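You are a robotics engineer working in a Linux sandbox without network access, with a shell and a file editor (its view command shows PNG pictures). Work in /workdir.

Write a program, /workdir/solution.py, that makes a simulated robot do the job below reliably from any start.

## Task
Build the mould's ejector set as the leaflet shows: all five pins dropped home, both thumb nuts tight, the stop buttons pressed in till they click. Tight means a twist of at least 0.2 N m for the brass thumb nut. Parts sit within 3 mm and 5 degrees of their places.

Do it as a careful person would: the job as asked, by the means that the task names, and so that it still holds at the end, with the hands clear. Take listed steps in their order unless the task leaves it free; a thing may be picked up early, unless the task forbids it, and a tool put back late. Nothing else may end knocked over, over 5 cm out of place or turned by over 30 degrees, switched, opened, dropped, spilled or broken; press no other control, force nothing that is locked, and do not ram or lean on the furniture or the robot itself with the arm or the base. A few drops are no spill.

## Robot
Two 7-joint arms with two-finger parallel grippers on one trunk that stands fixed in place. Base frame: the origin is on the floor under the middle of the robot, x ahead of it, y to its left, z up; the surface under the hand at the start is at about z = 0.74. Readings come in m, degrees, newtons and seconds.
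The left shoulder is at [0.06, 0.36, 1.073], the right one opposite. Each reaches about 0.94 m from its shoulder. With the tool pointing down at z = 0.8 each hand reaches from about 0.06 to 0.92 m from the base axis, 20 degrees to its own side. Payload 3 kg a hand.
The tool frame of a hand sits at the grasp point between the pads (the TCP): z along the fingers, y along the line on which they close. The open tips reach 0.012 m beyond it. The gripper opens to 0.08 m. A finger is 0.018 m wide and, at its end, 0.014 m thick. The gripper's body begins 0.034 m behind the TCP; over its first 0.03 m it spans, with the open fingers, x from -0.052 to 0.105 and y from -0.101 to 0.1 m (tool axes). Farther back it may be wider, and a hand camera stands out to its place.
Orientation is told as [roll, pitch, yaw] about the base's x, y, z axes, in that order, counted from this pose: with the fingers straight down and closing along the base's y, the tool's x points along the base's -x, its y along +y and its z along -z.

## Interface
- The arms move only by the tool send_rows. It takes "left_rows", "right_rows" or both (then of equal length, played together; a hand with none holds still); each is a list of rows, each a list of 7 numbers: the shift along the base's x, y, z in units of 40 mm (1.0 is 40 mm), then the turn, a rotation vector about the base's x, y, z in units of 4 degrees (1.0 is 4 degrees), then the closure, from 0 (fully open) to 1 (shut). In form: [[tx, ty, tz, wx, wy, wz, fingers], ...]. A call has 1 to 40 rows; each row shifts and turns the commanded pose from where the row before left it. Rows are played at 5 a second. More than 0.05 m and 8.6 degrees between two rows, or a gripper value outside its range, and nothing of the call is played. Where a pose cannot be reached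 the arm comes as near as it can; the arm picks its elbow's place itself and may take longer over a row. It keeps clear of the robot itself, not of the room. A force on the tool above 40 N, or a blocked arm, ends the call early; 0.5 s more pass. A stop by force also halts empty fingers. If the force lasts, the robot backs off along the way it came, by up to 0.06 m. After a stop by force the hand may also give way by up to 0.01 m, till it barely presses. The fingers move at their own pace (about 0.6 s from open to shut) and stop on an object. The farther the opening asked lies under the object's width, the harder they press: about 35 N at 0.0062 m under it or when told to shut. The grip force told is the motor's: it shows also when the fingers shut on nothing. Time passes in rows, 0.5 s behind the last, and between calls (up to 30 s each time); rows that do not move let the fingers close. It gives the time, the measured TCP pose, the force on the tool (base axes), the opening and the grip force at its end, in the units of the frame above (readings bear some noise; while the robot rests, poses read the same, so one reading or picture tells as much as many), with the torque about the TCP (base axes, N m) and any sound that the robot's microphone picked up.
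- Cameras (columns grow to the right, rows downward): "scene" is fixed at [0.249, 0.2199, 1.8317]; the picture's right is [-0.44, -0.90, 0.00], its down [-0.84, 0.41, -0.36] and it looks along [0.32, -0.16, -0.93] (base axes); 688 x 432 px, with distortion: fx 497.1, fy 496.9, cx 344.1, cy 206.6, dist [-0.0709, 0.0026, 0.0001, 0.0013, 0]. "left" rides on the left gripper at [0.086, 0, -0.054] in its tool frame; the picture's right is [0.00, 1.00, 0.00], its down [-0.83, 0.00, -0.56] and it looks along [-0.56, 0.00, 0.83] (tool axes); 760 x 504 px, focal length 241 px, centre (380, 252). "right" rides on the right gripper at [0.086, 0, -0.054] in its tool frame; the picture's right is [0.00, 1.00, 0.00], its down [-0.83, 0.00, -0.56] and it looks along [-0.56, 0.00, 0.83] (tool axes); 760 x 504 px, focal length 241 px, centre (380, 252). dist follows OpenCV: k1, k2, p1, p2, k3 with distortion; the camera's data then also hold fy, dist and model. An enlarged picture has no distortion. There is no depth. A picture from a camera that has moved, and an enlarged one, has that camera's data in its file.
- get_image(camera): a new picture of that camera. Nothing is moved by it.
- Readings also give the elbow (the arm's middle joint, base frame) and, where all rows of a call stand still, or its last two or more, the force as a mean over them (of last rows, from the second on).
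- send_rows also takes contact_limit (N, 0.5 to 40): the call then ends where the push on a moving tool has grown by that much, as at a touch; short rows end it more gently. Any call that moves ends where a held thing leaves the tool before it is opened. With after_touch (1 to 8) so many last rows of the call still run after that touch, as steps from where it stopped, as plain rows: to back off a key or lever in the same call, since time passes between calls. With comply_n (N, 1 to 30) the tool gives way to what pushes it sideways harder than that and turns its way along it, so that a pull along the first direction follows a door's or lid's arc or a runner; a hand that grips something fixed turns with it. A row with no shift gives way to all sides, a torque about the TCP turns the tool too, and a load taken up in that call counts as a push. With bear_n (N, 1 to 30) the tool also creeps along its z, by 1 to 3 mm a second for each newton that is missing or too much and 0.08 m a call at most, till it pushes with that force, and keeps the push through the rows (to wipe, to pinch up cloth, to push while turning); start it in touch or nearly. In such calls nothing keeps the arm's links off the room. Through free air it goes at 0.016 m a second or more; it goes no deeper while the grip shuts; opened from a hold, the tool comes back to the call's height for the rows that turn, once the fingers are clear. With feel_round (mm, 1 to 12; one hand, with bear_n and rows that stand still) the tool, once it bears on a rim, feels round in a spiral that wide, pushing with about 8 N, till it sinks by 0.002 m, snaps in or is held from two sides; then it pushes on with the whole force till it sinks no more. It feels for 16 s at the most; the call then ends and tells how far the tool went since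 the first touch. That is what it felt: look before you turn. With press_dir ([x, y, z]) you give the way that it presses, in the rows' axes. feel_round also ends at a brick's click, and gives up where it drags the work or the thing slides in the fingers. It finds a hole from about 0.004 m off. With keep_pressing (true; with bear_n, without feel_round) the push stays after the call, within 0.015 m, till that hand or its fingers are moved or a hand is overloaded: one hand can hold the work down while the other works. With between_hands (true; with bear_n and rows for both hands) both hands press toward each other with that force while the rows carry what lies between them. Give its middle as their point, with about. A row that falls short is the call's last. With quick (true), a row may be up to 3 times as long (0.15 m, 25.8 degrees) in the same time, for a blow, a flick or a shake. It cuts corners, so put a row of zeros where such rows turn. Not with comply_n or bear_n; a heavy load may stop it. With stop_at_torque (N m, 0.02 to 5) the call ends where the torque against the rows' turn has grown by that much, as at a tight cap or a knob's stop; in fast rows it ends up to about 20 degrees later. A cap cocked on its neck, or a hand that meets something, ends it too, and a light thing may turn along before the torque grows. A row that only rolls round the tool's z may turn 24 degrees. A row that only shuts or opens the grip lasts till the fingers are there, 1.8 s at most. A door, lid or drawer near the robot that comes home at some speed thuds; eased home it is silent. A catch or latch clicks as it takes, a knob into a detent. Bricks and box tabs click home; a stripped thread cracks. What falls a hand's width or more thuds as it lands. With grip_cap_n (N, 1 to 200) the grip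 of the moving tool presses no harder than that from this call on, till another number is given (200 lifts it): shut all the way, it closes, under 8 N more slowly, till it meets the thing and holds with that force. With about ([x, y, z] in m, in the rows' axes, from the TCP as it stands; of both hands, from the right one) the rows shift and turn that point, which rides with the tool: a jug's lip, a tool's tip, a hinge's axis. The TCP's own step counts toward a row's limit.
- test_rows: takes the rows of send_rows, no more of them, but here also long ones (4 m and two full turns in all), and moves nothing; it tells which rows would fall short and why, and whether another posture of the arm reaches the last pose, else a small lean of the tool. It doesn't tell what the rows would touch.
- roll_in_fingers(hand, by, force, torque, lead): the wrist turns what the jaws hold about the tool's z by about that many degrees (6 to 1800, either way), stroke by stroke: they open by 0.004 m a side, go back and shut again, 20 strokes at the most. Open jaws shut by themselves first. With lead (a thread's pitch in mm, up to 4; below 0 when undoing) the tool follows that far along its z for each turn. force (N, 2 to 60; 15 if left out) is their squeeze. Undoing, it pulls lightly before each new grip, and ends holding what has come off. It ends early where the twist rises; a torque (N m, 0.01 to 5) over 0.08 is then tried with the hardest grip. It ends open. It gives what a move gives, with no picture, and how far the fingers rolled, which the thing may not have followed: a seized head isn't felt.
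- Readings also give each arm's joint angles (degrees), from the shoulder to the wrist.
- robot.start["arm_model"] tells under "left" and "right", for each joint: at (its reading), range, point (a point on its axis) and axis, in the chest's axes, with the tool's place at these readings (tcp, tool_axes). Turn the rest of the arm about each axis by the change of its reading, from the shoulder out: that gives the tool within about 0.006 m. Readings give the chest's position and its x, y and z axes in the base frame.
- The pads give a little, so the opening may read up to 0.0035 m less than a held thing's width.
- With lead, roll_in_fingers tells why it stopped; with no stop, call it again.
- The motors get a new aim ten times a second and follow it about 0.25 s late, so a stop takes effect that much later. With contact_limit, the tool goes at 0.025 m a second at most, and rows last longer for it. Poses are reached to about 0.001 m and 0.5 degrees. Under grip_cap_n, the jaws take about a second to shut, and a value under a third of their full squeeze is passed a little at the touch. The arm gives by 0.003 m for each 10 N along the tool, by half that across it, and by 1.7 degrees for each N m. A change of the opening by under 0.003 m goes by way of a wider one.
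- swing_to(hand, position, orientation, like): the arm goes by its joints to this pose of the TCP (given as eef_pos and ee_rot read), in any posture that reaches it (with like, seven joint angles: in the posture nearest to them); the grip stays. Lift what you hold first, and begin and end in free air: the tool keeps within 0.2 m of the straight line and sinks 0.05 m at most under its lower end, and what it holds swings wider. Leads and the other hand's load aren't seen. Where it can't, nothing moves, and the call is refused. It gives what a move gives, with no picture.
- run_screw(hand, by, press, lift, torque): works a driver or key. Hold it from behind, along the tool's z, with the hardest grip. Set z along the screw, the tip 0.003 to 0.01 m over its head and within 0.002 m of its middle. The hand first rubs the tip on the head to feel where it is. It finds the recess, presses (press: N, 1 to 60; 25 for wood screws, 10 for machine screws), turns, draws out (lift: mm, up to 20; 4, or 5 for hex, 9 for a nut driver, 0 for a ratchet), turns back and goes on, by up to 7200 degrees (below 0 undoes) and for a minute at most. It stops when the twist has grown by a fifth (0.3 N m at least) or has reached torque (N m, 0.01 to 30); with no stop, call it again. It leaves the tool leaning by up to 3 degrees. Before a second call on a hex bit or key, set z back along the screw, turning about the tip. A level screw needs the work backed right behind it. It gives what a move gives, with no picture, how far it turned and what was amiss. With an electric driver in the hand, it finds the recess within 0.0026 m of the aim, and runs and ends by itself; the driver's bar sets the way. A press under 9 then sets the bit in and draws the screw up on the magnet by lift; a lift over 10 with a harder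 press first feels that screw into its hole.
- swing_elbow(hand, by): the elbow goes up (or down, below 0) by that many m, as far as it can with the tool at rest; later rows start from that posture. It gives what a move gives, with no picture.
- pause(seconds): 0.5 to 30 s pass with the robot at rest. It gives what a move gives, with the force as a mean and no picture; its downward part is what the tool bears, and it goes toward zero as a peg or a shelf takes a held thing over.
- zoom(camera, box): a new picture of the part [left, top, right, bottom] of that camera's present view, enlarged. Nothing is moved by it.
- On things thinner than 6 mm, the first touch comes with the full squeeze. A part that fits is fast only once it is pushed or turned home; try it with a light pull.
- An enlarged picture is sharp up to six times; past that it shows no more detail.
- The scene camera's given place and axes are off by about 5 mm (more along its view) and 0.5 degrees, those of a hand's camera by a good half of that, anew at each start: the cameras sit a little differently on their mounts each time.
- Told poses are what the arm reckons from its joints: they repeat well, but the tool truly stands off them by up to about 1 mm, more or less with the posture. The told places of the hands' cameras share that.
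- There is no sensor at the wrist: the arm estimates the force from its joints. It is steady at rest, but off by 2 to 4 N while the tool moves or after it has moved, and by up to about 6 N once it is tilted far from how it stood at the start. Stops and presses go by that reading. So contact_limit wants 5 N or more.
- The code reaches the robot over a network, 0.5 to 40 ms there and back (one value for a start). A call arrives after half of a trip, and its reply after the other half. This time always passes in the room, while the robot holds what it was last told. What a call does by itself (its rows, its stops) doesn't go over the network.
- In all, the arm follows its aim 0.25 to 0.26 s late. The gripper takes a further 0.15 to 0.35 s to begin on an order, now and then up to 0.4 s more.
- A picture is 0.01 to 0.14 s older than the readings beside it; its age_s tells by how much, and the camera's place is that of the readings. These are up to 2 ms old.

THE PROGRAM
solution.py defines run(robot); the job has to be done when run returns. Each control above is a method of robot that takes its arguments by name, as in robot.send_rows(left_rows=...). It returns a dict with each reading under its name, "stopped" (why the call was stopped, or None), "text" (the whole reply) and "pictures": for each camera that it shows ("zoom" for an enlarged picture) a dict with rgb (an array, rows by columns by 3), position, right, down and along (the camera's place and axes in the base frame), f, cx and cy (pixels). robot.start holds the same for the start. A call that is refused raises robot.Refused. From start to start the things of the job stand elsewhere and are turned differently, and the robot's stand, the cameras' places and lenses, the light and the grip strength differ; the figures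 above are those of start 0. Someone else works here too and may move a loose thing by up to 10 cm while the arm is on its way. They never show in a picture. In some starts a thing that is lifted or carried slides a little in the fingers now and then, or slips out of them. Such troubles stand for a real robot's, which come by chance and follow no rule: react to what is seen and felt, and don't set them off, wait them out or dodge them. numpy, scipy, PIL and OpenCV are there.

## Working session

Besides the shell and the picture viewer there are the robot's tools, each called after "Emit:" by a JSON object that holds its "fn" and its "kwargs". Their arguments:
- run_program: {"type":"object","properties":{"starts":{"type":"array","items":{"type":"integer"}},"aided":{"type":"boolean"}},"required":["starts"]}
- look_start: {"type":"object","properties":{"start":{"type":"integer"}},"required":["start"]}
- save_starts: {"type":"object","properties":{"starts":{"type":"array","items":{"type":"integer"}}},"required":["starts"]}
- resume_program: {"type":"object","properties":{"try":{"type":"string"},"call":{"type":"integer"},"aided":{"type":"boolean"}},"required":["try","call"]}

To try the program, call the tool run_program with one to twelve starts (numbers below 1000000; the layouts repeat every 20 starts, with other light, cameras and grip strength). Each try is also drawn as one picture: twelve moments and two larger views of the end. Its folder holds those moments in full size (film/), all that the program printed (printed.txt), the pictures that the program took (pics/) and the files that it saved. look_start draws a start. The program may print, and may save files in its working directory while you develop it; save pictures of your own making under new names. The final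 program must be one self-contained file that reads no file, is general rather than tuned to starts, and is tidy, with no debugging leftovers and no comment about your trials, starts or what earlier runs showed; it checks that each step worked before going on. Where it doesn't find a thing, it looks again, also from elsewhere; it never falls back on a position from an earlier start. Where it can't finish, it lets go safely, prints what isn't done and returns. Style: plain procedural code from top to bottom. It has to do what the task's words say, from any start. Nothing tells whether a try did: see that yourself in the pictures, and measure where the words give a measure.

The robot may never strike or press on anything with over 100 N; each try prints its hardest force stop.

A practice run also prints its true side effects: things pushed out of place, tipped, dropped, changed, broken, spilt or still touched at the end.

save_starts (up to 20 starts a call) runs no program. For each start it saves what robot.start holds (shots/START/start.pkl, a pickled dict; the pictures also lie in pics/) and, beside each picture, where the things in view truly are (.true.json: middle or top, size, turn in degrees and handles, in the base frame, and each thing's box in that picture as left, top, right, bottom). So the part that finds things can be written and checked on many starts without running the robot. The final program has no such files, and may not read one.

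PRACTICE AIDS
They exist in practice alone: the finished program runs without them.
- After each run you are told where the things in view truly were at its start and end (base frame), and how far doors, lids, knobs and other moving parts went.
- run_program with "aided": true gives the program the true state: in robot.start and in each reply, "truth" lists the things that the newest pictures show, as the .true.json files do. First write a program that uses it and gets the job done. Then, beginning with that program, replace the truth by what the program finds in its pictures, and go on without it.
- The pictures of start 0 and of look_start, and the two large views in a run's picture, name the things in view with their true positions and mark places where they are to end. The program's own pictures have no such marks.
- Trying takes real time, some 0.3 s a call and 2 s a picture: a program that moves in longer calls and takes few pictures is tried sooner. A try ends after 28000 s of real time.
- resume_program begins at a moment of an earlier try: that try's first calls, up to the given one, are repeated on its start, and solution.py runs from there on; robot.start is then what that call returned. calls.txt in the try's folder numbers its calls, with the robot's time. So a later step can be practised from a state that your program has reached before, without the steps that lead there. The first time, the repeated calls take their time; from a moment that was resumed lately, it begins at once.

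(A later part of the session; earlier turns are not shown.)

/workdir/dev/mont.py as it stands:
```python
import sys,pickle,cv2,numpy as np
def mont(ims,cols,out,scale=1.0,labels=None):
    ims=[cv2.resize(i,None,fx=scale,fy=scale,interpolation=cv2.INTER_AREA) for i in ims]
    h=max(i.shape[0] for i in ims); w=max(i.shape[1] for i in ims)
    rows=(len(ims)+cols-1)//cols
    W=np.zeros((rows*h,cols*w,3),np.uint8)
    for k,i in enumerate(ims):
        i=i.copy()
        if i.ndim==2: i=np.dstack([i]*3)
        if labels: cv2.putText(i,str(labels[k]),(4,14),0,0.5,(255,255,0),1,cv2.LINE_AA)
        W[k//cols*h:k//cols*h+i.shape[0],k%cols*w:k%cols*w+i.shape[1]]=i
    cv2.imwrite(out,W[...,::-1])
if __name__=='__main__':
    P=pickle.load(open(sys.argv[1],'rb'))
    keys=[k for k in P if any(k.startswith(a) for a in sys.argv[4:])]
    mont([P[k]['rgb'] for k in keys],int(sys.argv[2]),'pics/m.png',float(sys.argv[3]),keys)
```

```bash
cd /workdir; sed -n 300,564p src/d_work.py; cat src/z_dev.py; cat dev/mk.py
```

```text
    return pose_of(world["held"]["hand"], frame(0, 0, rise) @ pose @ inverse(world["held"]["grip"]))


def lower(goal, high, low):
    """Lowers the held part from one height over a goal to another, feeling round for the way in where it is stopped."""
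    held = world["held"]
    hand, start, end = held["hand"], holding_at(goal, high), holding_at(goal, low)[2]
    glide(hand, start)
    settle(hand, start, held["grip"][:3, 3])
    for feels in range(3):
        if feels:
            stay(hand, 3, bear_n=8, feel_round=4, press_dir=[0, 0, -1])
        if pose_now(hand)[2] > end + held["slack"] or not feels:
            glide(hand, raised(pose_now(hand), end - 3 * (low < 10)), step=4, contact_limit=8)
        print("   short", round(pose_now(hand)[2] - end, 1), bool(world["reading"]["stopped"]), world["reading"][hand + "_contact_force"])
        if pose_now(hand)[2] < end + held["slack"]:
            return True
    return False


def let_go(hand, opening):
    world["held"] = None
    set_opening(hand, opening)
    glide(hand, raised(pose_now(hand), pose_now(hand)[2] + 40), step=12)


def set_down(goals):
    """Stands the held part in one of these poses, on the table or in the pin block."""
    held = world["held"]
    hand, kind = held["hand"], held["kind"]
    goal = first_in_reach(hand, goals, inverse(held["grip"]), held["loose"], obstacles())
    high = clear_of_all(hand, holding_at(goal, 15))[2] - holding_at(goal, 0)[2]
    travel(hand, holding_at(goal, high))
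    measure_grip()
    lower(goal, high, 0)
    let_go(hand, held["loose"])
    remember(kind, goal)


def put_back():
    """Returns a part that is still in the hand to where it came from, or at least down onto what is under it."""
    held = world["held"]
    try:
        set_down([held["pose"]] + twins(held["kind"], held["pose"]))
    except Mishap:
        if world["held"]:
            world["held"], world["lost_at"] = None, pose_now(held["hand"])[:3]
            glide(held["hand"], raised(pose_now(held["hand"]), TABLE), step=5, contact_limit=8)
            let_go(held["hand"], held["loose"])


def aim(hand, kind, place):
    """Measures the set from where the hand is; returns the seat at a place, or None if the set does not show there."""
    guide = HANDLING[kind]["guide"]
    goal, pose = seat(place), seat((0, 0, {"core": TABLE, "red": RED_TOP - 12, "green": RED_TOP}[guide]))
    close_up = apply(frame(*goal[:2, 3], pose[2, 3] + SIZE[guide][2], heading(goal)), corners((-45, -45, 0), (45, 45, 0)))
    seen, share = fit(look(hand, around(guide, pose, 8) if guide == "core" or kind == "green" else close_up), guide, pose, (4, 4, 1.2, 1.5, 0, 0))
    return seen @ inverse(pose) @ goal if share > 0.35 else None


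def locate_set(hand):
    """Looks for the core plate anew, in case it has been moved."""
    core = world["things"]["core"][0]
    view = look_down(hand, apply(core, (0, 0, 160)), CORE_TOP + 220, half=220)
    fits = [fit(view, "core", pose, (3, 3, 0, 2, 0, 0)) for pose in (hunt(view, "core", 0, TABLE) if view else [])]
    seen, share = max(fits + [(core, 0.5)], key=lambda option: option[1])
    world["things"]["core"] = [turned_like(seen, core)]


def insert(place):
    """Brings the held part over its seat and lowers it till it is in; returns the seat as measured."""
    held = world["held"]
    hand, kind, high = held["hand"], held["kind"], held["entry"] + 8
    lifted = frame(0, 0, held["drop"])
    turn = inverse(lifted @ seat(place)) @ first_in_reach(hand, twins(kind, lifted @ seat(place)), inverse(held["grip"]), held["loose"], obstacles())
    spot = holding_at(seat(place) @ turn, high + 4)
    if kind not in ROUND:  # a long part would hide the set from right over it
        tool = tool_of(spot)
        outward = tool[:2, 3] - seat((0, 0, 0))[:2, 3] if kind == "rail" else (200, 0) - tool[:2, 3]
        aside = (-55, 0, 0) if kind == "red" else (-30, (45 if kind == "rail" else 75) * np.sign(tool[:2, 1] @ outward), 0)
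        spot = clear_of_all(hand, raised(pose_of(hand, tool @ frame(*aside)), spot[2] + 35))
    for _ in range(2):
        head_for(hand, spot)
        goal = aim(hand, kind, place)
        if goal is None:
            locate_set(hand)
            goal = seat(place)
        if abs(pose_now(hand) - holding_at(goal @ turn, high)).max() > 9:
            travel(hand, holding_at(goal @ turn, high + 4))
        measure_grip()
        if lower(goal @ turn, high, held["drop"]):
            return goal
        glide(hand, raised(pose_now(hand), holding_at(goal @ turn, high + 4)[2]), step=12)
    raise Mishap("the %s does not go in" % kind)


# ---------------------------------------------------------------- tightening, pressing and checking

def sweep(hand, point):
    """The lowest and highest yaw between which the open hand can turn freely over a point."""
    points, blocks, middle = hand_points(36), obstacles(), middle_yaw(hand, point)
    yaws = middle + np.arange(-132, 133, 12)
    free = [gaps(apply(tool_of([*point, yaw, 0, 0]), points), blocks).min() > 1 for yaw in yaws]
    runs = [list(group) for is_free, group in itertools.groupby(zip(yaws, free), lambda pair: pair[1]) if is_free]
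    if not runs:
        raise Trouble("there is no room to turn the nut")
    longest = max(runs, key=len)
    return longest[0][0], longest[-1][0]


def twist_rows(angle, step, closure):
    """Rows that turn the hand about its own axis; shut on a nut, it sinks with the thread."""
    count = int(np.ceil(abs(angle) / step + 1e-6))
    return [[0, 0, (angle / 360 if closure == 1 else 0) / 40 / count, 0, 0, angle / 4 / count, closure]] * count


def resisting_twist(hand):
    """Turns the nut on in small steps; returns the greatest twist that it bore, in N m."""
    readings = []
    for opening, steps in ((36, 4), (0, 12)):
        set_opening(hand, opening)
        for _ in range(steps):
            play(hand, twist_rows(-3, 1.6, world["closure"][hand]))
            readings.append(world["reading"][hand + "_ft_torque"][2])
    print("   twist", np.array(readings))
    return max(readings[4:]) - np.mean(readings[:4])


def tighten(hand, goal):
    """Runs the nut that the hand holds on its stud down, stroke by stroke, and turns it tight."""
    world["held"] = None
    low, high = sweep(hand, apply(goal, (0, 0, 22)))
    turned, due = 0.0, False
    if abs(pose_now(hand)[4]) > 3:
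        let_go(hand, 36)
        travel(hand, np.array([*apply(goal, (0, 0, 45)), high, 0, 0]))
    elif pose_now(hand)[3] > low + 20:
        turned = pose_now(hand)[3] - low
        play(hand, twist_rows(-turned, 12, 1), stop_at_torque=0.4)
    while turned < 2 * NUT_TURN:
        world["closure"][hand] = closure = 1 - 36 / 80
        play(hand, [[0] * 6 + [closure]] * 2 + twist_rows(high - pose_now(hand)[3], 23, closure))
        start = np.array([*apply(goal, (0, 0, 16 + max(NUT_TURN - turned, 0) / 360)), high, 0, 0])
        if abs(pose_now(hand) - start).max() > 1.2:
            glide(hand, start, step=8)
            settle(hand, start, within=0.6)
        tight = due and resisting_twist(hand) >= 0.2
        set_opening(hand, 0)
        if opening_now(hand) < 15:
            world["lost_at"] = goal[:3, 3]
            let_go(hand, 36)
            raise Mishap("the nut is not on its stud")
        left = pose_now(hand)[3] - low
        if tight:
            play(hand, twist_rows(-min(left, 45), 5, 1))
            return
        play(hand, twist_rows(-(left if due else min(left, NUT_TURN + 25 - turned)), 23, 1), stop_at_torque=0.4)
        turned += high - pose_now(hand)[3]
        due = turned > NUT_TURN
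    raise Trouble("the nut does not come tight")


def clicked():
    return world["heard"][-1:] in (["snap"], ["click"])


def press(hand):
    """Presses on the button under the hand, harder and harder, till it clicks."""
    for force in (14, 22, 32):
        if not clicked():
            stay(hand, 8, bear_n=force)


def push_home(hand, kind, place):
    """Pushes a part down with the fingertips; astride the post, if it is a spring."""
    opening, top = 13 * (kind == "spring"), apply(seat(place), (0, 0, SIZE[kind][2] + 15))
    poses = [frame(*top, yaw) for yaw in range(0, 360, 10)]
    pose = pose_of(hand, first_in_reach(hand, poses, DOWN, opening, obstacles(also=[(kind, seat(place))])) @ DOWN)
    glide(hand, raised(pose_now(hand), top[2] + 70))
    set_opening(hand, opening)
    travel(hand, raised(pose, top[2] + 70))
    glide(hand, raised(pose, top[2] - 5), step=5, contact_limit=10)
    if kind == "button" and pose_now(hand)[2] < top[2] + 4:
        press(hand)
    glide(hand, raised(pose_now(hand), top[2] + 50), step=12)
    set_opening(hand, 40)


def sits_right(hand, kind, place):
    """Whether the hand's camera shows a part down in its place."""
    goal = seat(place)
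    view = look(hand, around(kind, goal, 15))
    if kind == "spring":
        fits = [fit_outline(view, kind, goal, outline, [0, 1, 2]) for outline in patches(view, kind)]
        print("   twist check", kind, [((seen - goal)[:3, 3], round(misfit, 2)) for seen, misfit in fits])
        return any(misfit < 0.8 and abs(seen - goal)[:3, 3].max() < 4 for seen, misfit in fits)
    seen, share = fit(view, kind, goal, (1, 1, 4, 0 if kind in ROUND else 0.9, 0, 0))
    print("   twist check", kind, (seen - goal)[:3, 3], round(share, 2), has_colour(view, kind, seen))
    return share > 0.35 and abs(seen - goal)[2, 3] < 2.5 and has_colour(view, kind, seen)


def check(hand, kind, place):
    """Makes sure that a part is home, with a push if need be. A part that has got away is a mishap."""
    if (kind != "button" or clicked()) and sits_right(hand, kind, place):
        return
    print("CHECK FAILED", kind)
    if kind != "nut":
        push_home(hand, kind, place)
    known = loose(kind)
    view = look_down(hand, apply(seat(place), (0, 0, 100)), CORE_TOP + 190)
    for pose in examine(view, kind) if view else []:
        if not any(same_place(kind, pose, other) for other in known) and np.linalg.norm(middle_of(kind, pose) - middle_of(kind, seat(place))) > 6:
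            remember(kind, pose)
            raise Mishap("the %s is not in its place" % kind)


# ---------------------------------------------------------------- the job

def build(kind, place):
    """One step of the leaflet, tried again after each mishap."""
    for _ in range(12):
        try:
            if kind == "red" and any(shut_in(rail, STEPS[:-2]) for rail in loose("rail")):
                fetch("rail", None)
                continue
            if not fetch(kind, seat(place)):
                continue
            held, world["heard"] = world["held"], []
            goal = insert(place)
            if kind == "nut":
                tighten(held["hand"], goal)
            if kind == "button":
                press(held["hand"])
            let_go(held["hand"], held["loose"])
            check(held["hand"], kind, place)
            world["built"].append((kind, place))
            return
        except Mishap as mishap:
            print("Trying again:", mishap)
            if world["held"]:
                put_back()
    raise Trouble("the %s could not be put in" % kind)


def start(robot):
    world.clear()
    world.update(robot=robot, reading=robot.start, held=None, busy="right", built=[], balance={}, heard=[], failed=[],
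                 lost_at=np.array([540.0, 0.0, TABLE]), things={kind: [] for kind in SIZE},
                 racked={kind: list(slots) for kind, slots in RACK_SLOTS.items()},
                 closure={hand: 0.0 for hand in HANDS}, correction={hand: np.zeros(6) for hand in HANDS})


def run(robot):
    start(robot)
    try:
        survey()
        for hand in HANDS:
            calibrate(hand)
        for kind, place in STEPS:
            build(kind, place)
    except (Trouble, robot.Refused) as trouble:
        if world["held"]:
            put_back()
        print("Stopped: %s. Not built in: %s." % (trouble, ", ".join(step[0] for step in STEPS if step not in world["built"])))
    park(world["busy"])


# ================= development harness
import pickle as _pk, time as _time, traceback as _tb, copy as _copy
np.set_printoptions(precision=2, suppress=True, linewidth=170)
import builtins as _bi
_F = open("detail.txt", "w")
def print(*a, **k):
    _bi.print(*a, **k, file=_F, flush=True)
    t = " ".join(map(str, a))
    if not t.startswith(("    fit", "      #", "   got", "   short", "==", "survey", "calibrate", "   twist")) and t: _bi.print(("#%d " % _L["n"] + t)[:1500 if "Traceback" in t else 170])
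_L = {"n": 0, "log": [], "snap": {}}
class _Robot:
    def __init__(s, r): s.r = r; s.start = r.start; s.Refused = r.Refused
    def __getattr__(s, name):
        def call(**k):
            _L["n"] += 1
            t0 = _time.time()
            out = getattr(s.r, name)(**k)
            _L.setdefault("wall", []).append((_L["n"], name, t0, _time.time(), out.get("clock")))
            extra = [l for l in out["text"].split("\n") if not l.startswith(("left", "right", "chest", "clock")) and l.strip()]
            if name in ("send_rows", "roll_in_fingers") and extra and not (len(extra) == 1 and "contact_limit" in k and "as much as was asked" in extra[0]):
                print("      #%d" % _L["n"], name, " | ".join(extra)[:260])
            _L["log"].append(("call", _L["n"], name, {a: b for a, b in k.items() if "rows" not in a}, {a: b for a, b in out.items() if a not in ("pictures", "arm_model")}))
            return out
        return call
_develop = develop
def develop(hand, picture, tool, opening):
    v = _develop(hand, picture, tool, opening); v["n"] = _L["n"]
    _L["log"].append(("view", _L["n"], hand, {k: x for k, x in picture.items() if k != "rgb"}, tool, opening, world["correction"][hand].copy(), world["balance"][hand]))
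    return v
_fit = fit
def fit(view, kind, pose, spans, about=None):
    t = _time.process_time(); out, share = _fit(view, kind, pose, spans, about)
    A = frame(*pose[:3, 3]) if about is None else about
    D = inverse(A) @ out @ inverse(pose) @ A
    if kind != "hole":
        print("    fit #%d %s%s" % (view["n"], kind, "" if about is None else " held"), D[:3, 3], Rotation.from_matrix(D[:3, :3]).as_euler("xyz", degrees=True), "share %.2f" % share, out[:3, 3].round(1), "%.1fs" % (_time.process_time() - t))
    _L["log"].append(("fit", view["n"], kind, pose, spans, about, (), out, share))
    return out, share
_calibrate = calibrate
def calibrate(hand):
    s = _calibrate(hand); print("calibrate", hand, s.x, "rms %.2f" % np.sqrt((s.fun[6:] ** 2).mean()), len(s.fun[6:]) // 2); return s
_survey = survey
def survey(*a, **k):
    _survey(*a, **k); print("survey #%d" % _L["n"], {k: [(*p[:2, 3].round().astype(int).tolist(), round(heading(p))) for p in v] for k, v in world["things"].items() if v})
_build = build
def build(kind, place):
    _L["snap"][_L["n"]] = _copy.deepcopy({k: v for k, v in world.items() if k not in ("robot", "reading")})
    print("== %s %s  #%d t=%.0f" % (kind, place, _L["n"], world["reading"]["clock"])); return _build(kind, place)
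_take = take
def take(way):
    print("   got plan #%d" % _L["n"], way["kind"], way["hand"], "rest", rest_of(way["kind"], way["pose"]), middle_of(way["kind"], way["pose"]).round(), "cost %.0f" % way["cost"], "aside" if way["goals"] else "")
    _take(way); print("   got #%d" % _L["n"], way["hand"], pose_now(way["hand"]).round(1), "w %.1f" % opening_now(way["hand"]))
_refine = refine
def refine(view, kind, pose, reach):
    out = _refine(view, kind, pose, reach)
    if kind == "spring" or out is None: print("    fit #%d refine" % view["n"], kind, None if out is None else (out - pose)[:3, 3])
    return out
_examine = examine
def examine(view, kind):
    out = _examine(view, kind); print("    fit #%d examine" % view["n"], kind, [(rest_of(kind, p), middle_of(kind, p).round(), abs(p[2, :3]).max().round(3)) for p in out]); return out
_search = search
def search(kind):
    _L["snap"][_L["n"]] = _copy.deepcopy({k: v for k, v in world.items() if k not in ("robot", "reading")})
    print("   search #%d" % _L["n"], kind, world["lost_at"].round()); _search(kind); print("   found #%d" % _L["n"], [(rest_of(kind, p), middle_of(kind, p).round()) for p in loose(kind)])
_run = run
_RESUME = None
def run(robot):
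    global start, survey, calibrate, STEPS
    if _RESUME:
        _start, _s, _c = start, survey, calibrate
        def start(r):
            _start(r); world.update(_pk.loads(_RESUME[1])); _L["n"] = _RESUME[0]
        def survey(*a, **k):
            globals()["survey"] = _s
        def calibrate(h): pass
        STEPS = [s for s in STEPS if s not in _pk.loads(_RESUME[1])["built"]]
    try:
        _run(_Robot(robot))
    except Exception:
        print(_tb.format_exc())
    finally:
        _pk.dump(_L, open("log.pkl", "wb"))
    print("calls", _L["n"], "cpu %.0f" % _time.process_time(), "built", len(world["built"]))
    print(("." * 99 + "\n") * 0, end="")
"""mk.py [final | RUN CALL]: writes solution.py from src/"""
import glob,sys,pickle
fs=sorted(glob.glob('/workdir/src/[a-y]_*.py'))
s=''.join(open(f).read() for f in fs)
if sys.argv[1:]!=['final']:
    z=open('/workdir/src/z_dev.py').read()
    if len(sys.argv)>2:
        L=pickle.load(open(f'/workdir/runs/{sys.argv[1]}/log.pkl','rb')); n=int(sys.argv[2])
        z=z.replace('_RESUME = None','_RESUME = (%d, %r)'%(n,pickle.dumps(L['snap'][n])))
    s+=z
open('/workdir/solution.py','w').write(s)
compile(s,'solution.py','exec')
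```

```bash
cd /workdir; python3 dev/mk.py; ls runs | tail -5; nproc
```

```text
025_start22
025_start24
025_start27
025_start34
025_start39
2
```

Emit:
{"fn": "run_program", "kwargs": {"starts": [58,23,33]}}

```text
start 58: the program ran to its end; ended at 584 s after 318 calls; force stops 0; side effects: none; picture: runs/026_start58/film.png
truly, at the start (base frame, m): mould core plate middle [0.439, -0.081, 0.803], turned -10.0 degrees; ejector pin middle [0.514, -0.214, 0.79], turned -93.0 degrees; ejector pin middle [0.511, -0.264, 0.79], turned -93.0 degrees; ejector pin middle [0.509, -0.314, 0.79], turned -93.0 degrees; ejector pin middle [0.506, -0.364, 0.79], turned -93.0 degrees; bronze sprue pin middle [0.463, -0.227, 0.79], turned -93.0 degrees; die spring middle [0.65, -0.112, 0.755], turned -29.0 degrees; spacer rail middle [0.411, 0.05, 0.771], turned -1.0 degrees; die spring middle [0.353, -0.205, 0.755], turned 109.0 degrees; spacer rail middle [0.598, 0.068, 0.771], turned 159.0 degrees; red retainer plate middle [0.519, 0.199, 0.757], turned -5.0 degrees; green back plate middle [0.502, 0.399, 0.746], turned 33.0 degrees; brass thumb nut middle [0.744, -0.343, 0.747], turned -49.0 degrees; black stop button middle [0.46, -0.291, 0.78], turned -93.0 degrees; brass thumb nut middle [0.345, -0.3, 0.747], turned -22.0 degrees; black stop button middle [0.457, -0.346, 0.78], turned -93.0 degrees
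truly, at the end (base frame, m): mould core plate middle [0.439, -0.081, 0.803], turned -10.0 degrees; ejector pin middle [0.522, -0.166, 0.766], turned -167.0 degrees; ejector pin middle [0.403, -0.058, 0.811], turned -84.0 degrees; ejector pin middle [0.482, -0.071, 0.811], turned -75.0 degrees; ejector pin middle [0.477, -0.104, 0.811], turned -25.0 degrees; bronze sprue pin middle [0.466, -0.228, 0.79], turned -94.0 degrees; die spring middle [0.509, -0.092, 0.828], turned -29.0 degrees; spacer rail middle [0.75, 0.45, 0.771], turned 0.0 degrees; die spring middle [0.371, -0.069, 0.828], turned 120.0 degrees; spacer rail middle [0.598, 0.068, 0.771], turned 159.0 degrees; red retainer plate middle [0.44, -0.081, 0.86], turned -10.0 degrees; green back plate middle [0.502, 0.399, 0.746], turned 33.0 degrees; brass thumb nut middle [0.744, -0.343, 0.747], turned -49.0 degrees; black stop button middle [0.461, -0.293, 0.78], turned -94.0 degrees; brass thumb nut middle [0.345, -0.3, 0.747], turned -22.0 degrees; black stop button middle [0.457, -0.348, 0.78], turned -94.0 degrees
#179 CHECK FAILED pin
#211 CHECK FAILED pin
#257 Trying again: the pin does not go in
#268 Trying again: the pin is not where it was
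#268    search #268 pin [ 518. -216.  790.]
#317    found #317 []
#317 Stopped: no pin is to be seen. Not built in: pin, sprue, green, nut, nut, button, button, rail, rail.
#318 calls 318 cpu 40 built 6

start 23: the program ran to its end; ended at 792 s after 488 calls; force stops 0; side effects: none; picture: runs/026_start23/film.png
truly, at the start (base frame, m): mould core plate middle [0.61, -0.075, 0.803], turned -103.0 degrees; ejector pin middle [0.75, -0.273, 0.79], turned -96.0 degrees; ejector pin middle [0.745, -0.323, 0.79], turned -96.0 degrees; ejector pin middle [0.739, -0.373, 0.79], turned -96.0 degrees; ejector pin middle [0.734, -0.422, 0.79], turned -96.0 degrees; bronze sprue pin middle [0.699, -0.283, 0.79], turned -96.0 degrees; die spring middle [0.505, -0.336, 0.755], turned 126.0 degrees; spacer rail middle [0.483, 0.068, 0.771], turned -6.0 degrees; die spring middle [0.468, -0.066, 0.755], turned -167.0 degrees; spacer rail middle [0.84, 0.395, 0.771], turned 69.0 degrees; red retainer plate middle [0.668, 0.148, 0.757], turned 136.0 degrees; green back plate middle [0.564, 0.453, 0.746], turned 131.0 degrees; brass thumb nut middle [0.453, -0.181, 0.747], turned -118.0 degrees; black stop button middle [0.692, -0.348, 0.78], turned -96.0 degrees; brass thumb nut middle [0.515, -0.25, 0.747], turned 16.0 degrees; black stop button middle [0.686, -0.402, 0.78], turned -96.0 degrees
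truly, at the end (base frame, m): mould core plate middle [0.61, -0.075, 0.803], turned -103.0 degrees; ejector pin middle [0.603, -0.033, 0.811], turned 5.0 degrees; ejector pin middle [0.636, -0.041, 0.811], turned 154.0 degrees; ejector pin middle [0.584, -0.111, 0.811], turned -105.0 degrees; bronze sprue pin middle [0.61, -0.076, 0.811], turned 19.0 degrees; spacer rail middle [0.556, -0.062, 0.844], turned -103.0 degrees; die spring middle [0.595, -0.144, 0.828], turned 178.0 degrees; spacer rail middle [0.664, -0.087, 0.844], turned 77.0 degrees; red retainer plate middle [0.61, -0.076, 0.86], turned 77.0 degrees; green back plate middle [0.609, -0.076, 0.861], turned 77.0 degrees; brass thumb nut middle [0.616, -0.049, 0.874], turned -140.0 degrees; black stop button middle [0.642, -0.008, 0.867], turned -23.0 degrees; brass thumb nut middle [0.603, -0.102, 0.874], turned -11.0 degrees; black stop button middle [0.577, -0.143, 0.867], turned -53.0 degrees
#117 CHECK FAILED pin
#230 CHECK FAILED sprue
#488 calls 488 cpu 35 built 15

start 33: the program ran to its end; ended at 1180 s after 545 calls; force stops 0; side effects: none; picture: runs/026_start33/film.png
truly, at the start (base frame, m): mould core plate middle [0.549, -0.022, 0.803], turned -95.0 degrees; ejector pin middle [0.469, -0.19, 0.79], turned -60.0 degrees; ejector pin middle [0.493, -0.234, 0.79], turned -60.0 degrees; ejector pin middle [0.518, -0.277, 0.79], turned -60.0 degrees; ejector pin middle [0.543, -0.321, 0.79], turned -60.0 degrees; bronze sprue pin middle [0.433, -0.228, 0.79], turned -60.0 degrees; die spring middle [0.426, 0.015, 0.755], turned 129.0 degrees; spacer rail middle [0.326, 0.35, 0.771], turned -42.0 degrees; die spring middle [0.286, -0.229, 0.755], turned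 101.0 degrees; spacer rail middle [0.631, 0.313, 0.771], turned 125.0 degrees; red retainer plate middle [0.464, 0.134, 0.757], turned 0.0 degrees; green back plate middle [0.378, 0.229, 0.746], turned -7.0 degrees; brass thumb nut middle [0.626, -0.317, 0.747], turned -51.0 degrees; black stop button middle [0.465, -0.285, 0.78], turned -60.0 degrees; brass thumb nut middle [0.286, -0.037, 0.747], turned 108.0 degrees; black stop button middle [0.492, -0.332, 0.78], turned -60.0 degrees
truly, at the end (base frame, m): mould core plate middle [0.549, -0.022, 0.803], turned -95.0 degrees; ejector pin middle [0.528, -0.061, 0.811], turned -23.0 degrees; ejector pin middle [0.561, -0.187, 0.746], turned 32.0 degrees; ejector pin middle [0.507, -0.28, 0.786], turned -114.0 degrees; ejector pin middle [0.562, -0.064, 0.811], turned -60.0 degrees; bronze sprue pin middle [0.43, -0.233, 0.79], turned -60.0 degrees; die spring middle [0.542, -0.092, 0.828], turned 117.0 degrees; spacer rail middle [0.326, 0.35, 0.771], turned -42.0 degrees; die spring middle [0.554, 0.047, 0.828], turned 96.0 degrees; spacer rail middle [0.631, 0.313, 0.771], turned 125.0 degrees; red retainer plate middle [0.548, -0.023, 0.86], turned 85.0 degrees; green back plate middle [0.378, 0.229, 0.746], turned -7.0 degrees; brass thumb nut middle [0.626, -0.317, 0.747], turned -51.0 degrees; black stop button middle [0.463, -0.289, 0.78], turned -60.0 degrees; brass thumb nut middle [0.286, -0.037, 0.747], turned 108.0 degrees; black stop button middle [0.49, -0.336, 0.78], turned -60.0 degrees
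#84 Trying again: the red slipped out of the fingers
#84    search #84 red [475. 122. 850.]
#86    found #86 [(0, array([462., 132., 746.]))]
#149 Trying again: the pin does not go in
#200 Trying again: the pin does not go in
#249 Trying again: the pin is not where it was
#249    search #249 pin [ 492. -238.  790.]
#265    found #265 [(0, array([ 466., -196.,  790.])), (0, array([ 516., -282.,  790.])), (0, array([ 540., -326.,  790.]))]
#267 Trying again: the pin is not where it was
#267    search #267 pin [ 517. -282.  790.]
#314    found #314 [(0, array([ 541., -325.,  790.])), (0, array([ 468., -194.,  790.]))]
#317 Trying again: the pin is not where it was
#317    search #317 pin [ 541. -325.  790.]
#333    found #333 [(0, array([ 466., -195.,  790.])), (0, array([ 541., -325.,  790.]))]
#335 Trying again: the pin is not where it was
#335    search #335 pin [ 541. -326.  790.]
#382    found #382 [(0, array([ 466., -195.,  790.]))]
#425    search #425 pin [ 541. -326.  790.]
#441    found #441 [(0, array([ 541., -325.,  790.]))]
#443 Trying again: the pin is not where it was
#443    search #443 pin [ 541. -326.  790.]
#459    found #459 [(0, array([ 516., -284.,  790.]))]
#461 Trying again: the pin is not where it was
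#461    search #461 pin [ 516. -282.  790.]
#477    found #477 [(0, array([ 541., -325.,  790.]))]
#479 Trying again: the pin is not where it was
#479    search #479 pin [ 541. -326.  790.]
#495    found #495 [(0, array([ 540., -325.,  790.]))]
#497 Trying again: the pin is not where it was
#497    search #497 pin [ 541. -326.  790.]
#544    found #544 []
#544 Stopped: no pin is to be seen. Not built in: pin, pin, sprue, green, nut, nut, button, button, rail, rail.
#545 calls 545 cpu 110 built 5
```

```bash
cd /workdir; cat runs/026_start58/detail.txt | cut -c1-220 | sed -n 1,170p
```

```text
    fit #8 rack [ 0.05 -0.54  0.  ] [0.   0.   0.45] share 0.97 [ 489.1 -287.9  740. ] 0.3s
    fit #10 rack [-0.63 -0.47  0.  ] [ 0.    0.   -1.29] share 0.91 [ 489.4 -289.   740. ] 0.3s
survey #10 {'core': [(438, -84, -9)], 'rack': [(489, -289, -93)], 'red': [(522, 199, 176)], 'green': [(502, 399, 33)], 'rail': [(600, 66, -21), (414, 48, -1)], 'spring': [(652, -114, 0), (358, -207, 0)], 'nut': [(746, -3
calibrate left [ -0.25  -1.53   3.69  -0.07   0.22  -0.1  439.26 -80.73  -9.39] rms 0.05 20
calibrate right [ -0.82  -1.18  -2.85   0.02   0.12   0.12 439.34 -81.14  -9.54] rms 0.05 20
== spring (70, 0, 813.0)  #28 t=50
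    fit #30 refine spring [-1.63  2.85  0.  ]
   got plan #30 spring right rest 0 [ 651. -111.  755.] cost 4 
    fit #33 refine spring [-0.51 -0.7   0.  ]
   got #37 right [ 650.5 -111.6  792.    19.9    0.1    0.4] w 19.4
    fit #40 core [ 0.16  0.41 -0.53] [0.   0.   0.08] share 0.83 [439.5 -80.7 739.5] 0.4s
   short 0.3 True [-0.3, -0.4, 1.1]
   twist check spring [(array([ 1.49,  0.69, -0.53]), np.float64(0.19))]
== spring (-70, 0, 813.0)  #50 t=78
    fit #52 refine spring [-4.15  2.81  0.  ]
   got plan #52 spring right rest 0 [ 354. -204.  755.] cost 4 
    fit #55 refine spring [-0.35 -0.41  0.  ]
   got #59 right [ 353.3 -204.7  793.    49.9    0.     0. ] w 18.3
    fit #62 core [ 0.38  0.56 -0.  ] [0.   0.   0.07] share 0.74 [439.7 -80.6 740. ] 0.4s
   short 0.2 True [-1.2, -2.6, 1.5]
   twist check spring [(array([-0.05,  0.22,  1.11]), np.float64(0.19))]
== red (0, 0, 843.0)  #72 t=103
    fit #75 rail [-3.34  2.04  0.  ] [ 0.    0.   -0.43] share 0.98 [411.2  50.4 740. ] 0.2s
   got plan #75 rail left rest 0 [411.  50. 771.] cost 5 aside
    fit #78 rail [-0.89 -0.9   0.  ] [0.   0.   0.01] share 0.94 [410.3  49.5 740. ] 0.1s
   got #83 left [410.1  49.3 827.7  -1.   12.1  -0.3] w 17.7
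    fit #86 rail held [-1.24 -0.16 -0.14] [-0.03 -0.49 -0.06] share 0.96 [751.3 449.6 754.4] 0.2s
   short -0.2 False [1.0, 0.4, -2.1]
    fit #92 red [-3.62  0.94  0.  ] [0.   0.   0.07] share 0.84 [518.6 199.5 740. ] 0.4s
   got plan #92 red left rest 0 [519. 200. 746.] cost 0 
    fit #95 red [-0.24 -1.13  0.  ] [ 0.    0.   -0.24] share 0.81 [518.3 198.4 740. ] 0.3s
   got #100 left [517.6 199.5 794.1 -94.6   0.2  -0.4] w 59.4
    fit #103 core [-0.01 -0.18 -0.49] [0.   0.   0.04] share 0.81 [439.3 -81.3 739.5] 0.4s
    fit #105 red held [ 0.84 -0.16 -0.19] [-0.23  0.04 -0.17] share 0.94 [439.3 -79.6 878.4] 0.4s
   short 0.7 True [0.7, 0.6, -0.4]
    fit #115 red [-0.66 -0.07 -0.08] [0.   0.   0.13] share 0.88 [438.7 -81.2 842.9] 0.1s
   twist check red [-0.66 -0.07 -0.08] 0.88 True
== pin (40, 17, 767.0)  #115 t=160
    fit #118 rack [-1.86 -9.99  0.  ] [ 0.    0.   -0.11] share 0.90 [ 486.4 -287.6  740. ] 0.2s
    fit #118 rack [-0.01 -0.    0.  ] [ 0.  0. -0.] share 1.00 [ 486.4 -287.6  740. ] 0.1s
    fit #118 pin [-1.41 -0.37  0.  ] [ 0.  0. -0.] share 0.65 [ 508.6 -314.3  746. ] 0.1s
   got plan #118 pin right rest 0 [ 509. -314.  790.] cost 36 
    fit #121 pin [-0.24  0.02  0.  ] [ 0.  0. -0.] share 0.78 [ 508.3 -314.3  746. ] 0.1s
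   got #125 right [ 507.4 -314.3  867.4   36.5    0.1    0.1] w 7.0
    fit #128 red [-0.7   0.04 -0.28] [0.   0.   0.08] share 0.89 [438.6 -81.1 842.7] 0.2s
    fit #129 pin held [ 0.78  0.04 -0.15] [0.   3.68 0.  ] share 0.56 [478.3 -73.9 867.3] 0.1s
   short 52.2 True [-0.2, 1.0, 0.2]
      #137 send_rows the right tool went since the first touch: [0.0006, -0.0019, -0.054] | stopped in row 3 (right hand): it sank and bears again, or is held from two sides; the commanded pose is now the measured one
   short -2.0 True [-1.9, 0.5, -0.6]
    fit #140 pin [ 1.49  1.14 -2.37] [ 0.  0. -0.] share 1.00 [483.1 -69.9 764.6] 0.1s
   twist check pin [ 1.49  1.14 -2.37] 1.0 True
== pin (40, -17, 767.0)  #140 t=200
    fit #142 rack [-0.39  0.26  0.  ] [0.   0.   0.04] share 1.00 [ 486.  -287.3  740. ] 0.1s
    fit #142 pin [-1.31 -0.17  0.  ] [ 0.  0. -0.] share 0.64 [ 505.5 -363.7  746. ] 0.1s
   got plan #142 pin right rest 0 [ 505. -364.  790.] cost 37 
    fit #145 pin [ 0.71 -0.18  0.  ] [ 0.  0. -0.] share 0.80 [ 506.2 -363.9  746. ] 0.1s
   got #149 right [ 505.9 -363.6  867.8   36.5    0.     0. ] w 7.0
    fit #152 red [ 0.81  0.03 -0.1 ] [ 0.    0.   -0.32] share 0.91 [440.2 -81.1 842.9] 0.2s
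    fit #153 pin held [-0.16  0.08  1.3 ] [-0.    4.57  0.  ] share 0.67 [ 478.3 -110.2  865.2] 0.1s
   short 50.5 True [-1.7, 0.4, 3.2]
      #159 send_rows the right tool went since the first touch: [0.001, -0.0029, -0.0362] | stopped in row 3 (right hand): it sank and bears again, or is held from two sides; the commanded pose is now the measured one
   short 14.3 True [-2.2, -1.8, 2.1]
      #161 send_rows the right tool went since the first touch: [-0.0043, -0.0052, -0.0019]
   short 12.5 True [1.5, -0.6, 0.7]
    fit #165 red [-0.58  0.18 -0.02] [ 0.    0.   -0.07] share 0.95 [438.8 -81.  843. ] 0.2s
    fit #166 pin held [-0. -0.  0.] [-0.  0.  0.] share 0.00 [ 478.6 -109.5  865.6] 0.1s
   short 54.9 True [-2.0, -1.5, 0.1]
      #174 send_rows the right tool went since the first touch: [-0.0011, -0.0022, -0.0057] | stopped in row 3 (right hand): it sank and bears again, or is held from two sides; the commanded pose is now the measured one
   short 49.0 True [-1.9, -1.5, 3.7]
      #176 send_rows the right tool went since the first touch: [0.0024, 0.0012, -0.053] | stopped in row 3 (right hand): it sank and bears again, or is held from two sides; the commanded pose is now the measured one
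   short -4.3 True [-1.2, -0.8, 0.2]
    fit #179 pin [ 0. -0.  0.] [ 0.  0. -0.] share 0.00 [ 476.  -104.5  767. ] 0.0s
   twist check pin [0. 0. 0.] 0.0 True
CHECK FAILED pin
    fit #188 pin [-0.78 -0.38  0.  ] [ 0.  0. -0.] share 0.45 [ 514.4 -214.2  746. ] 0.1s
    fit #188 pin [-0.  0.  0.] [ 0.  0. -0.] share 0.00 [ 512.4 -263.7  746. ] 0.0s
    fit #188 pin [0. 0. 0.] [ 0.  0. -0.] share 0.00 [ 509.6 -313.7  746. ] 0.0s
    fit #188 pin [-0.  0.  0.] [ 0.  0. -0.] share 0.00 [ 506.8 -363.6  746. ] 0.0s
    fit #188 examine pin []
== pin (-40, 17, 767.0)  #188 t=288
    fit #190 rack [ 7.29 -6.28  0.  ] [ 0.    0.   -0.35] share 0.97 [ 486.1 -287.4  740. ] 0.2s
    fit #190 rack [ 0. -0.  0.] [0. 0. 0.] share 1.00 [ 486.1 -287.4  740. ] 0.1s
    fit #190 pin [-0.65 -0.16  0.  ] [ 0.  0. -0.] share 0.64 [ 511.8 -264.   746. ] 0.1s
   got plan #190 pin right rest 0 [ 512. -264.  790.] cost 36 
    fit #193 pin [-0.53 -0.08  0.  ] [ 0.  0. -0.] share 0.66 [ 511.3 -264.1  746. ] 0.1s
   got #197 right [ 510.9 -263.9  868.3  106.6   -0.3    0.1] w 7.0
    fit #200 red [ 0.08 -0.02 -0.18] [0.   0.   0.15] share 0.84 [439.4 -81.2 842.8] 0.2s
    fit #201 pin held [0. 0. 0.] [0. 0. 0.] share 0.00 [402.6 -57.7 866.6] 0.1s
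   short -0.5 False [-1.6, -1.0, 0.3]
    fit #211 pin [-1.04  1.96 -3.87] [ 0.  0. -0.] share 1.00 [401.7 -55.8 763.1] 0.1s
   twist check pin [-1.04  1.96 -3.87] 1.0 True
CHECK FAILED pin
    fit #220 pin [0. 0. 0.] [ 0.  0. -0.] share 0.00 [ 515.3 -213.9  746. ] 0.0s
    fit #220 pin [0. 0. 0.] [ 0.  0. -0.] share 0.00 [ 512.5 -263.8  746. ] 0.1s
    fit #220 pin [0. 0. 0.] [ 0.  0. -0.] share 0.00 [ 509.6 -313.8  746. ] 0.1s
    fit #220 pin [0. 0. 0.] [ 0.  0. -0.] share 0.00 [ 506.8 -363.7  746. ] 0.1s
    fit #220 examine pin []
== pin (-40, -17, 767.0)  #220 t=326
    fit #222 rack [12.77 -0.46  0.  ] [ 0.   0.  -0.4] share 1.00 [ 485.6 -287.5  740. ] 0.2s
    fit #222 rack [ 0. -0.  0.] [0. 0. 0.] share 1.00 [ 485.6 -287.5  740. ] 0.2s
    fit #222 pin [-0.61  0.07  0.  ] [0. 0. 0.] share 0.73 [ 514.3 -214.   746. ] 0.1s
   got plan #222 pin right rest 0 [ 514. -214.  790.] cost 38 
    fit #225 pin [-0.32 -0.31  0.  ] [0. 0. 0.] share 0.70 [ 514.  -214.3  746. ] 0.1s
   got #229 right [ 514.1 -214.7  867.1  146.8    0.1    0.1] w 7.0
    fit #232 red [ 0.21  0.05 -0.25] [0.   0.   0.13] share 0.87 [439.6 -81.1 842.7] 0.2s
    fit #233 pin held [-0.15  0.06  2.34] [0.   9.26 0.  ] share 0.47 [ 389.5 -100.1  866.3] 0.1s
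   short 55.6 True [-1.5, 1.0, 1.2]
      #237 send_rows the right tool went since the first touch: [0.0, 0.0007, -0.0011]
   short 54.2 True [-3.1, -1.5, 3.7]
      #239 send_rows the right tool went since the first touch: [-0.0004, 0.0025, -0.0024]
   short 51.8 True [-1.6, -3.1, 1.2]
    fit #243 red [ 0.71  0.28 -0.07] [0. 0. 0.] share 0.86 [440.1 -80.9 842.9] 0.2s
    fit #245 pin held [-0.05  0.57  4.64] [-0.   -4.65 -0.  ] share 0.40 [399.2 -85.2 861.4] 0.1s
   short 52.7 True [-0.9, -2.1, 0.3]
      #253 send_rows the right tool went since the first touch: [0.0049, -0.0003, -0.0006]
   short 52.4 True [-0.7, -1.3, 3.1]
      #255 send_rows the right tool went since the first touch: [0.0003, -0.0001, -0.0004]
   short 52.1 True [-1.3, -0.9, 4.4]
Trying again: the pin does not go in
    fit #260 pin held [-0.16  0.15 -0.65] [-0.    8.41 -0.  ] share 0.51 [ 506.5 -222.1  792. ] 0.1s
   short 27.6 True [-1.7, -1.0, 1.3]
      #264 send_rows the right tool went since the first touch: [-0.0032, 0.0179, -0.0526]
   short -25.3 False [-4.1, -1.6, 8.4]
    fit #268 rack [ 1.57 -1.7   0.  ] [ 0.   0.  -0.9] share 0.92 [ 487.2 -289.2  740. ] 0.2s
    fit #268 pin [-3.12 -3.08  0.  ] [0. 0. 0.] share 0.22 [ 514.5 -219.3  746. ] 0.1s
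    fit #268 refine pin None
    fit #268 examine pin []
Trying again: the pin is not where it was
   search #268 pin [ 518. -216.  790.]
    fit #270 rack [-0.76  0.79  0.  ] [0.   0.   0.09] share 0.98 [ 487.5 -289.7  740. ] 0.2s
    fit #270 pin [-2.15  1.35  0.  ] [0. 0. 0.] share 0.22 [ 504.9 -365.   746. ] 0.1s
    fit #270 examine pin []
    fit #272 rack [ 6.1  -1.02  0.  ] [ 0.    0.   -0.26] share 0.97 [ 486.8 -289.7  740. ] 0.2s
    fit #272 examine pin []
    fit #274 rack [-0.99  1.15  0.  ] [0.   0.   0.17] share 0.99 [ 487.6 -289.2  740. ] 0.2s
    fit #274 pin [-1.6   2.94  0.  ] [0. 0. 0.] share 0.15 [ 505.5 -362.8  746. ] 0.1s
    fit #274 examine pin []
    fit #276 rack [  2.22 -10.7    0.  ] [ 0.    0.   -4.17] share 0.96 [ 487.  -289.4  740. ] 0.2s
    fit #276 pin [ 2.46 -4.4   0.  ] [0. 0. 0.] share 0.42 [ 519.9 -220.8  746. ] 0.1s
    fit #276 examine pin []
    fit #278 rack [ 6.84 -0.09  0.  ] [0.   0.   0.13] share 0.99 [ 487.1 -289.   740. ] 0.2s
    fit #278 pin [-5.06 -0.14  0.  ] [0. 0. 0.] share 0.23 [ 512.4 -216.2  746. ] 0.1s
    fit #278 pin [0. 0. 0.] [0. 0. 0.] share 0.00 [ 513.8 -265.9  746. ] 0.1s
    fit #278 pin [ 0. -0.  0.] [0. 0. 0.] share 0.00 [ 510.2 -315.8  746. ] 0.0s
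    fit #278 pin [0. 0. 0.] [0. 0. 0.] share 0.00 [ 506.6 -365.7  746. ] 0.1s
    fit #278 examine pin []
    fit #280 pin [ 0. -0.  0.] [0. 0. 0.] share 0.00 [ 510.2 -315.8  746. ] 0.0s
    fit #280 pin [0. 0. 0.] [0. 0. 0.] share 0.00 [ 506.6 -365.7  746. ] 0.0s
    fit #280 examine pin []
    fit #282 pin [0. 0. 0.] [0. 0. 0.] share 0.00 [ 517.4 -216.   746. ] 0.1s
    fit #282 pin [0. 0. 0.] [0. 0. 0.] share 0.00 [ 513.8 -265.9  746. ] 0.0s
    fit #282 pin [ 0. -0.  0.] [0. 0. 0.] share 0.00 [ 510.2 -315.8  746. ] 0.0s
    fit #282 pin [0. 0. 0.] [0. 0. 0.] share 0.00 [ 506.6 -365.7  746. ] 0.0s
    fit #282 examine pin []
    fit #284 rack [ -1.37 -10.03   0.  ] [0.   0.   0.17] share 0.98 [ 487.1 -288.6  740. ] 0.2s
    fit #284 pin [-2.79  0.83  0.  ] [ 0.  0. -0.] share 0.20 [ 514.4 -214.7  746. ] 0.1s
    fit #284 examine pin []
    fit #286 pin [-0.  0.  0.] [ 0.  0. -0.] share 0.00 [ 517.2 -215.5  746. ] 0.1s
    fit #286 pin [-0.  0.  0.] [ 0.  0. -0.] share 0.00 [ 513.8 -265.4  746. ] 0.1s
    fit #286 pin [0. 0. 0.] [ 0.  0. -0.] share 0.00 [ 510.3 -315.3  746. ] 0.1s
    fit #286 pin [-0.  0.  0.] [ 0.  0. -0.] share 0.00 [ 506.8 -365.2  746. ] 0.1s
    fit #286 examine pin []
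    fit #288 pin [-0.  0.  0.] [ 0.  0. -0.] share 0.00 [ 517.2 -215.5  746. ] 0.1s
    fit #288 pin [-0.  0.  0.] [ 0.  0. -0.] share 0.00 [ 513.8 -265.4  746. ] 0.1s
    fit #288 pin [0. 0. 0.] [ 0.  0. -0.] share 0.00 [ 510.3 -315.3  746. ] 0.1s
    fit #288 pin [-0.  0.  0.] [ 0.  0. -0.] share 0.00 [ 506.8 -365.2  746. ] 0.1s
    fit #288 examine pin []
    fit #290 pin [-0.  0.  0.] [ 0.  0. -0.] share 0.00 [ 517.2 -215.5  746. ] 0.1s
    fit #290 pin [-0.  0.  0.] [ 0.  0. -0.] share 0.00 [ 513.8 -265.4  746. ] 0.1s
    fit #290 pin [0. 0. 0.] [ 0.  0. -0.] share 0.00 [ 510.3 -315.3  746. ] 0.1s
```

```bash
cd /workdir; cat dev/show.py dev/multi.py dev/calls.py
```

```text
"""show.py RUN cols scale n1 n2 ... : pictures by call number with the fits drawn"""
import pickle,sys,glob,cv2,numpy as np
sys.path.insert(0,'/workdir/dev')
from mont import mont
exec(''.join(open(f).read() for f in sorted(glob.glob('/workdir/src/[a-y]_*.py'))))
np.set_printoptions(precision=2,suppress=True,linewidth=170)
def load(run): return pickle.load(open(f'/workdir/runs/{run}/log.pkl','rb'))
def getview(run,L,n,corr=None):
    _,_,hand,pic,tool,op,c,bal=[e for e in L['log'] if e[0]=='view' and e[1]==n][0]
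    fs=sorted((f for f in glob.glob(f'/workdir/runs/{run}/pics/*.png') if not f.split('/')[-1].startswith('000_')),key=lambda f:int(f.split('/')[-1].split('_')[0]))
    order=[e[1] for e in L['log'] if e[0]=='call' and e[2] in('zoom','get_image')]
    f=fs[len(fs)-len(order)+order.index(n)]
    pic=dict(pic,rgb=cv2.imread(f)[...,::-1].copy())
    world.setdefault('correction',{})[hand]=c if corr is None else corr; world.setdefault('balance',{})[hand]=bal
    world.setdefault('things',{k:[] for k in SIZE}); world.setdefault('built',[]); world.setdefault('racked',{})
    return develop(hand,pic,tool,op)
def draw(im,v,kind,pose,col,r=1):
    P,_=edges(kind,pose,v['at'])
    for q in project(v,apply(pose,P)): cv2.circle(im,(int((q[0]-.5)*8),int((q[1]-.5)*8)),int(8*r),col,-1,cv2.LINE_AA,3)
if __name__=='__main__':
    run=sys.argv[1]; L=load(run); ims=[]; ns=list(map(int,sys.argv[4:]))
    for n in ns:
        v=getview(run,L,n); im=v['raw']['rgb'].copy()
        for e in L['log']:
            if e[0]=='fit' and e[1]==n:
                draw(im,v,e[2],e[3],(255,255,0)); draw(im,v,e[2],e[7],(0,255,255),1.5)
        ims.append(im)
    mont(ims,int(sys.argv[2]),'/workdir/pics/m.png',float(sys.argv[3]),ns)
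"""multi.py cols scale RUN:n ... : pictures of several runs"""
import sys; sys.path.insert(0,'/workdir/dev')
from show import *
ims=[];names=[];Ls={}
for a in sys.argv[3:]:
    run,n=a.split(':'); n=int(n); run=run if '_' in run else run.replace('s','_start')
    if run not in Ls: Ls[run]=load(run)
    L=Ls[run]; v=getview(run,L,n); im=v['raw']['rgb'].copy()
    for e in L['log']:
        if e[0]=='fit' and e[1]==n: draw(im,v,e[2],e[3],(255,255,0)); draw(im,v,e[2],e[7],(0,255,255),1.5)
    ims.append(im); names.append(a)
mont(ims,int(sys.argv[1]),'/workdir/pics/m.png',float(sys.argv[2]),names)
"""calls.py RUN n0 n1 : readings per call"""
import pickle,sys,numpy as np
np.set_printoptions(precision=1,suppress=True,linewidth=200)
L=pickle.load(open(f'/workdir/runs/{sys.argv[1]}/log.pkl','rb')); a,b=int(sys.argv[2]),int(sys.argv[3])
hands=sys.argv[4:] or ['left','right']
for e in L['log']:
    if e[0]=='call' and a<=e[1]<=b:
        r=e[4]; s=''
        for h in hands:
            if h+'_eef_pos' in r:
                s+=' %s %s %s w%.1f F%s J%s'%(h[0],1000*np.array(r[h+'_eef_pos']),np.array(r[h+'_ee_rot']),1000*r[h+'_width'],np.array(r[h+'_contact_force']),np.array(r[h+'_joint angles']).round().astype(int))
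        ex=[l for l in r['text'].split('\n') if not l.startswith(("left","right","chest","clock")) and l.strip()]
        print(e[1],e[2][:6],e[3],'t%.0f'%r.get('clock',0),s,'|'.join(ex)[:150] if e[2]!='zoom' else '')
```

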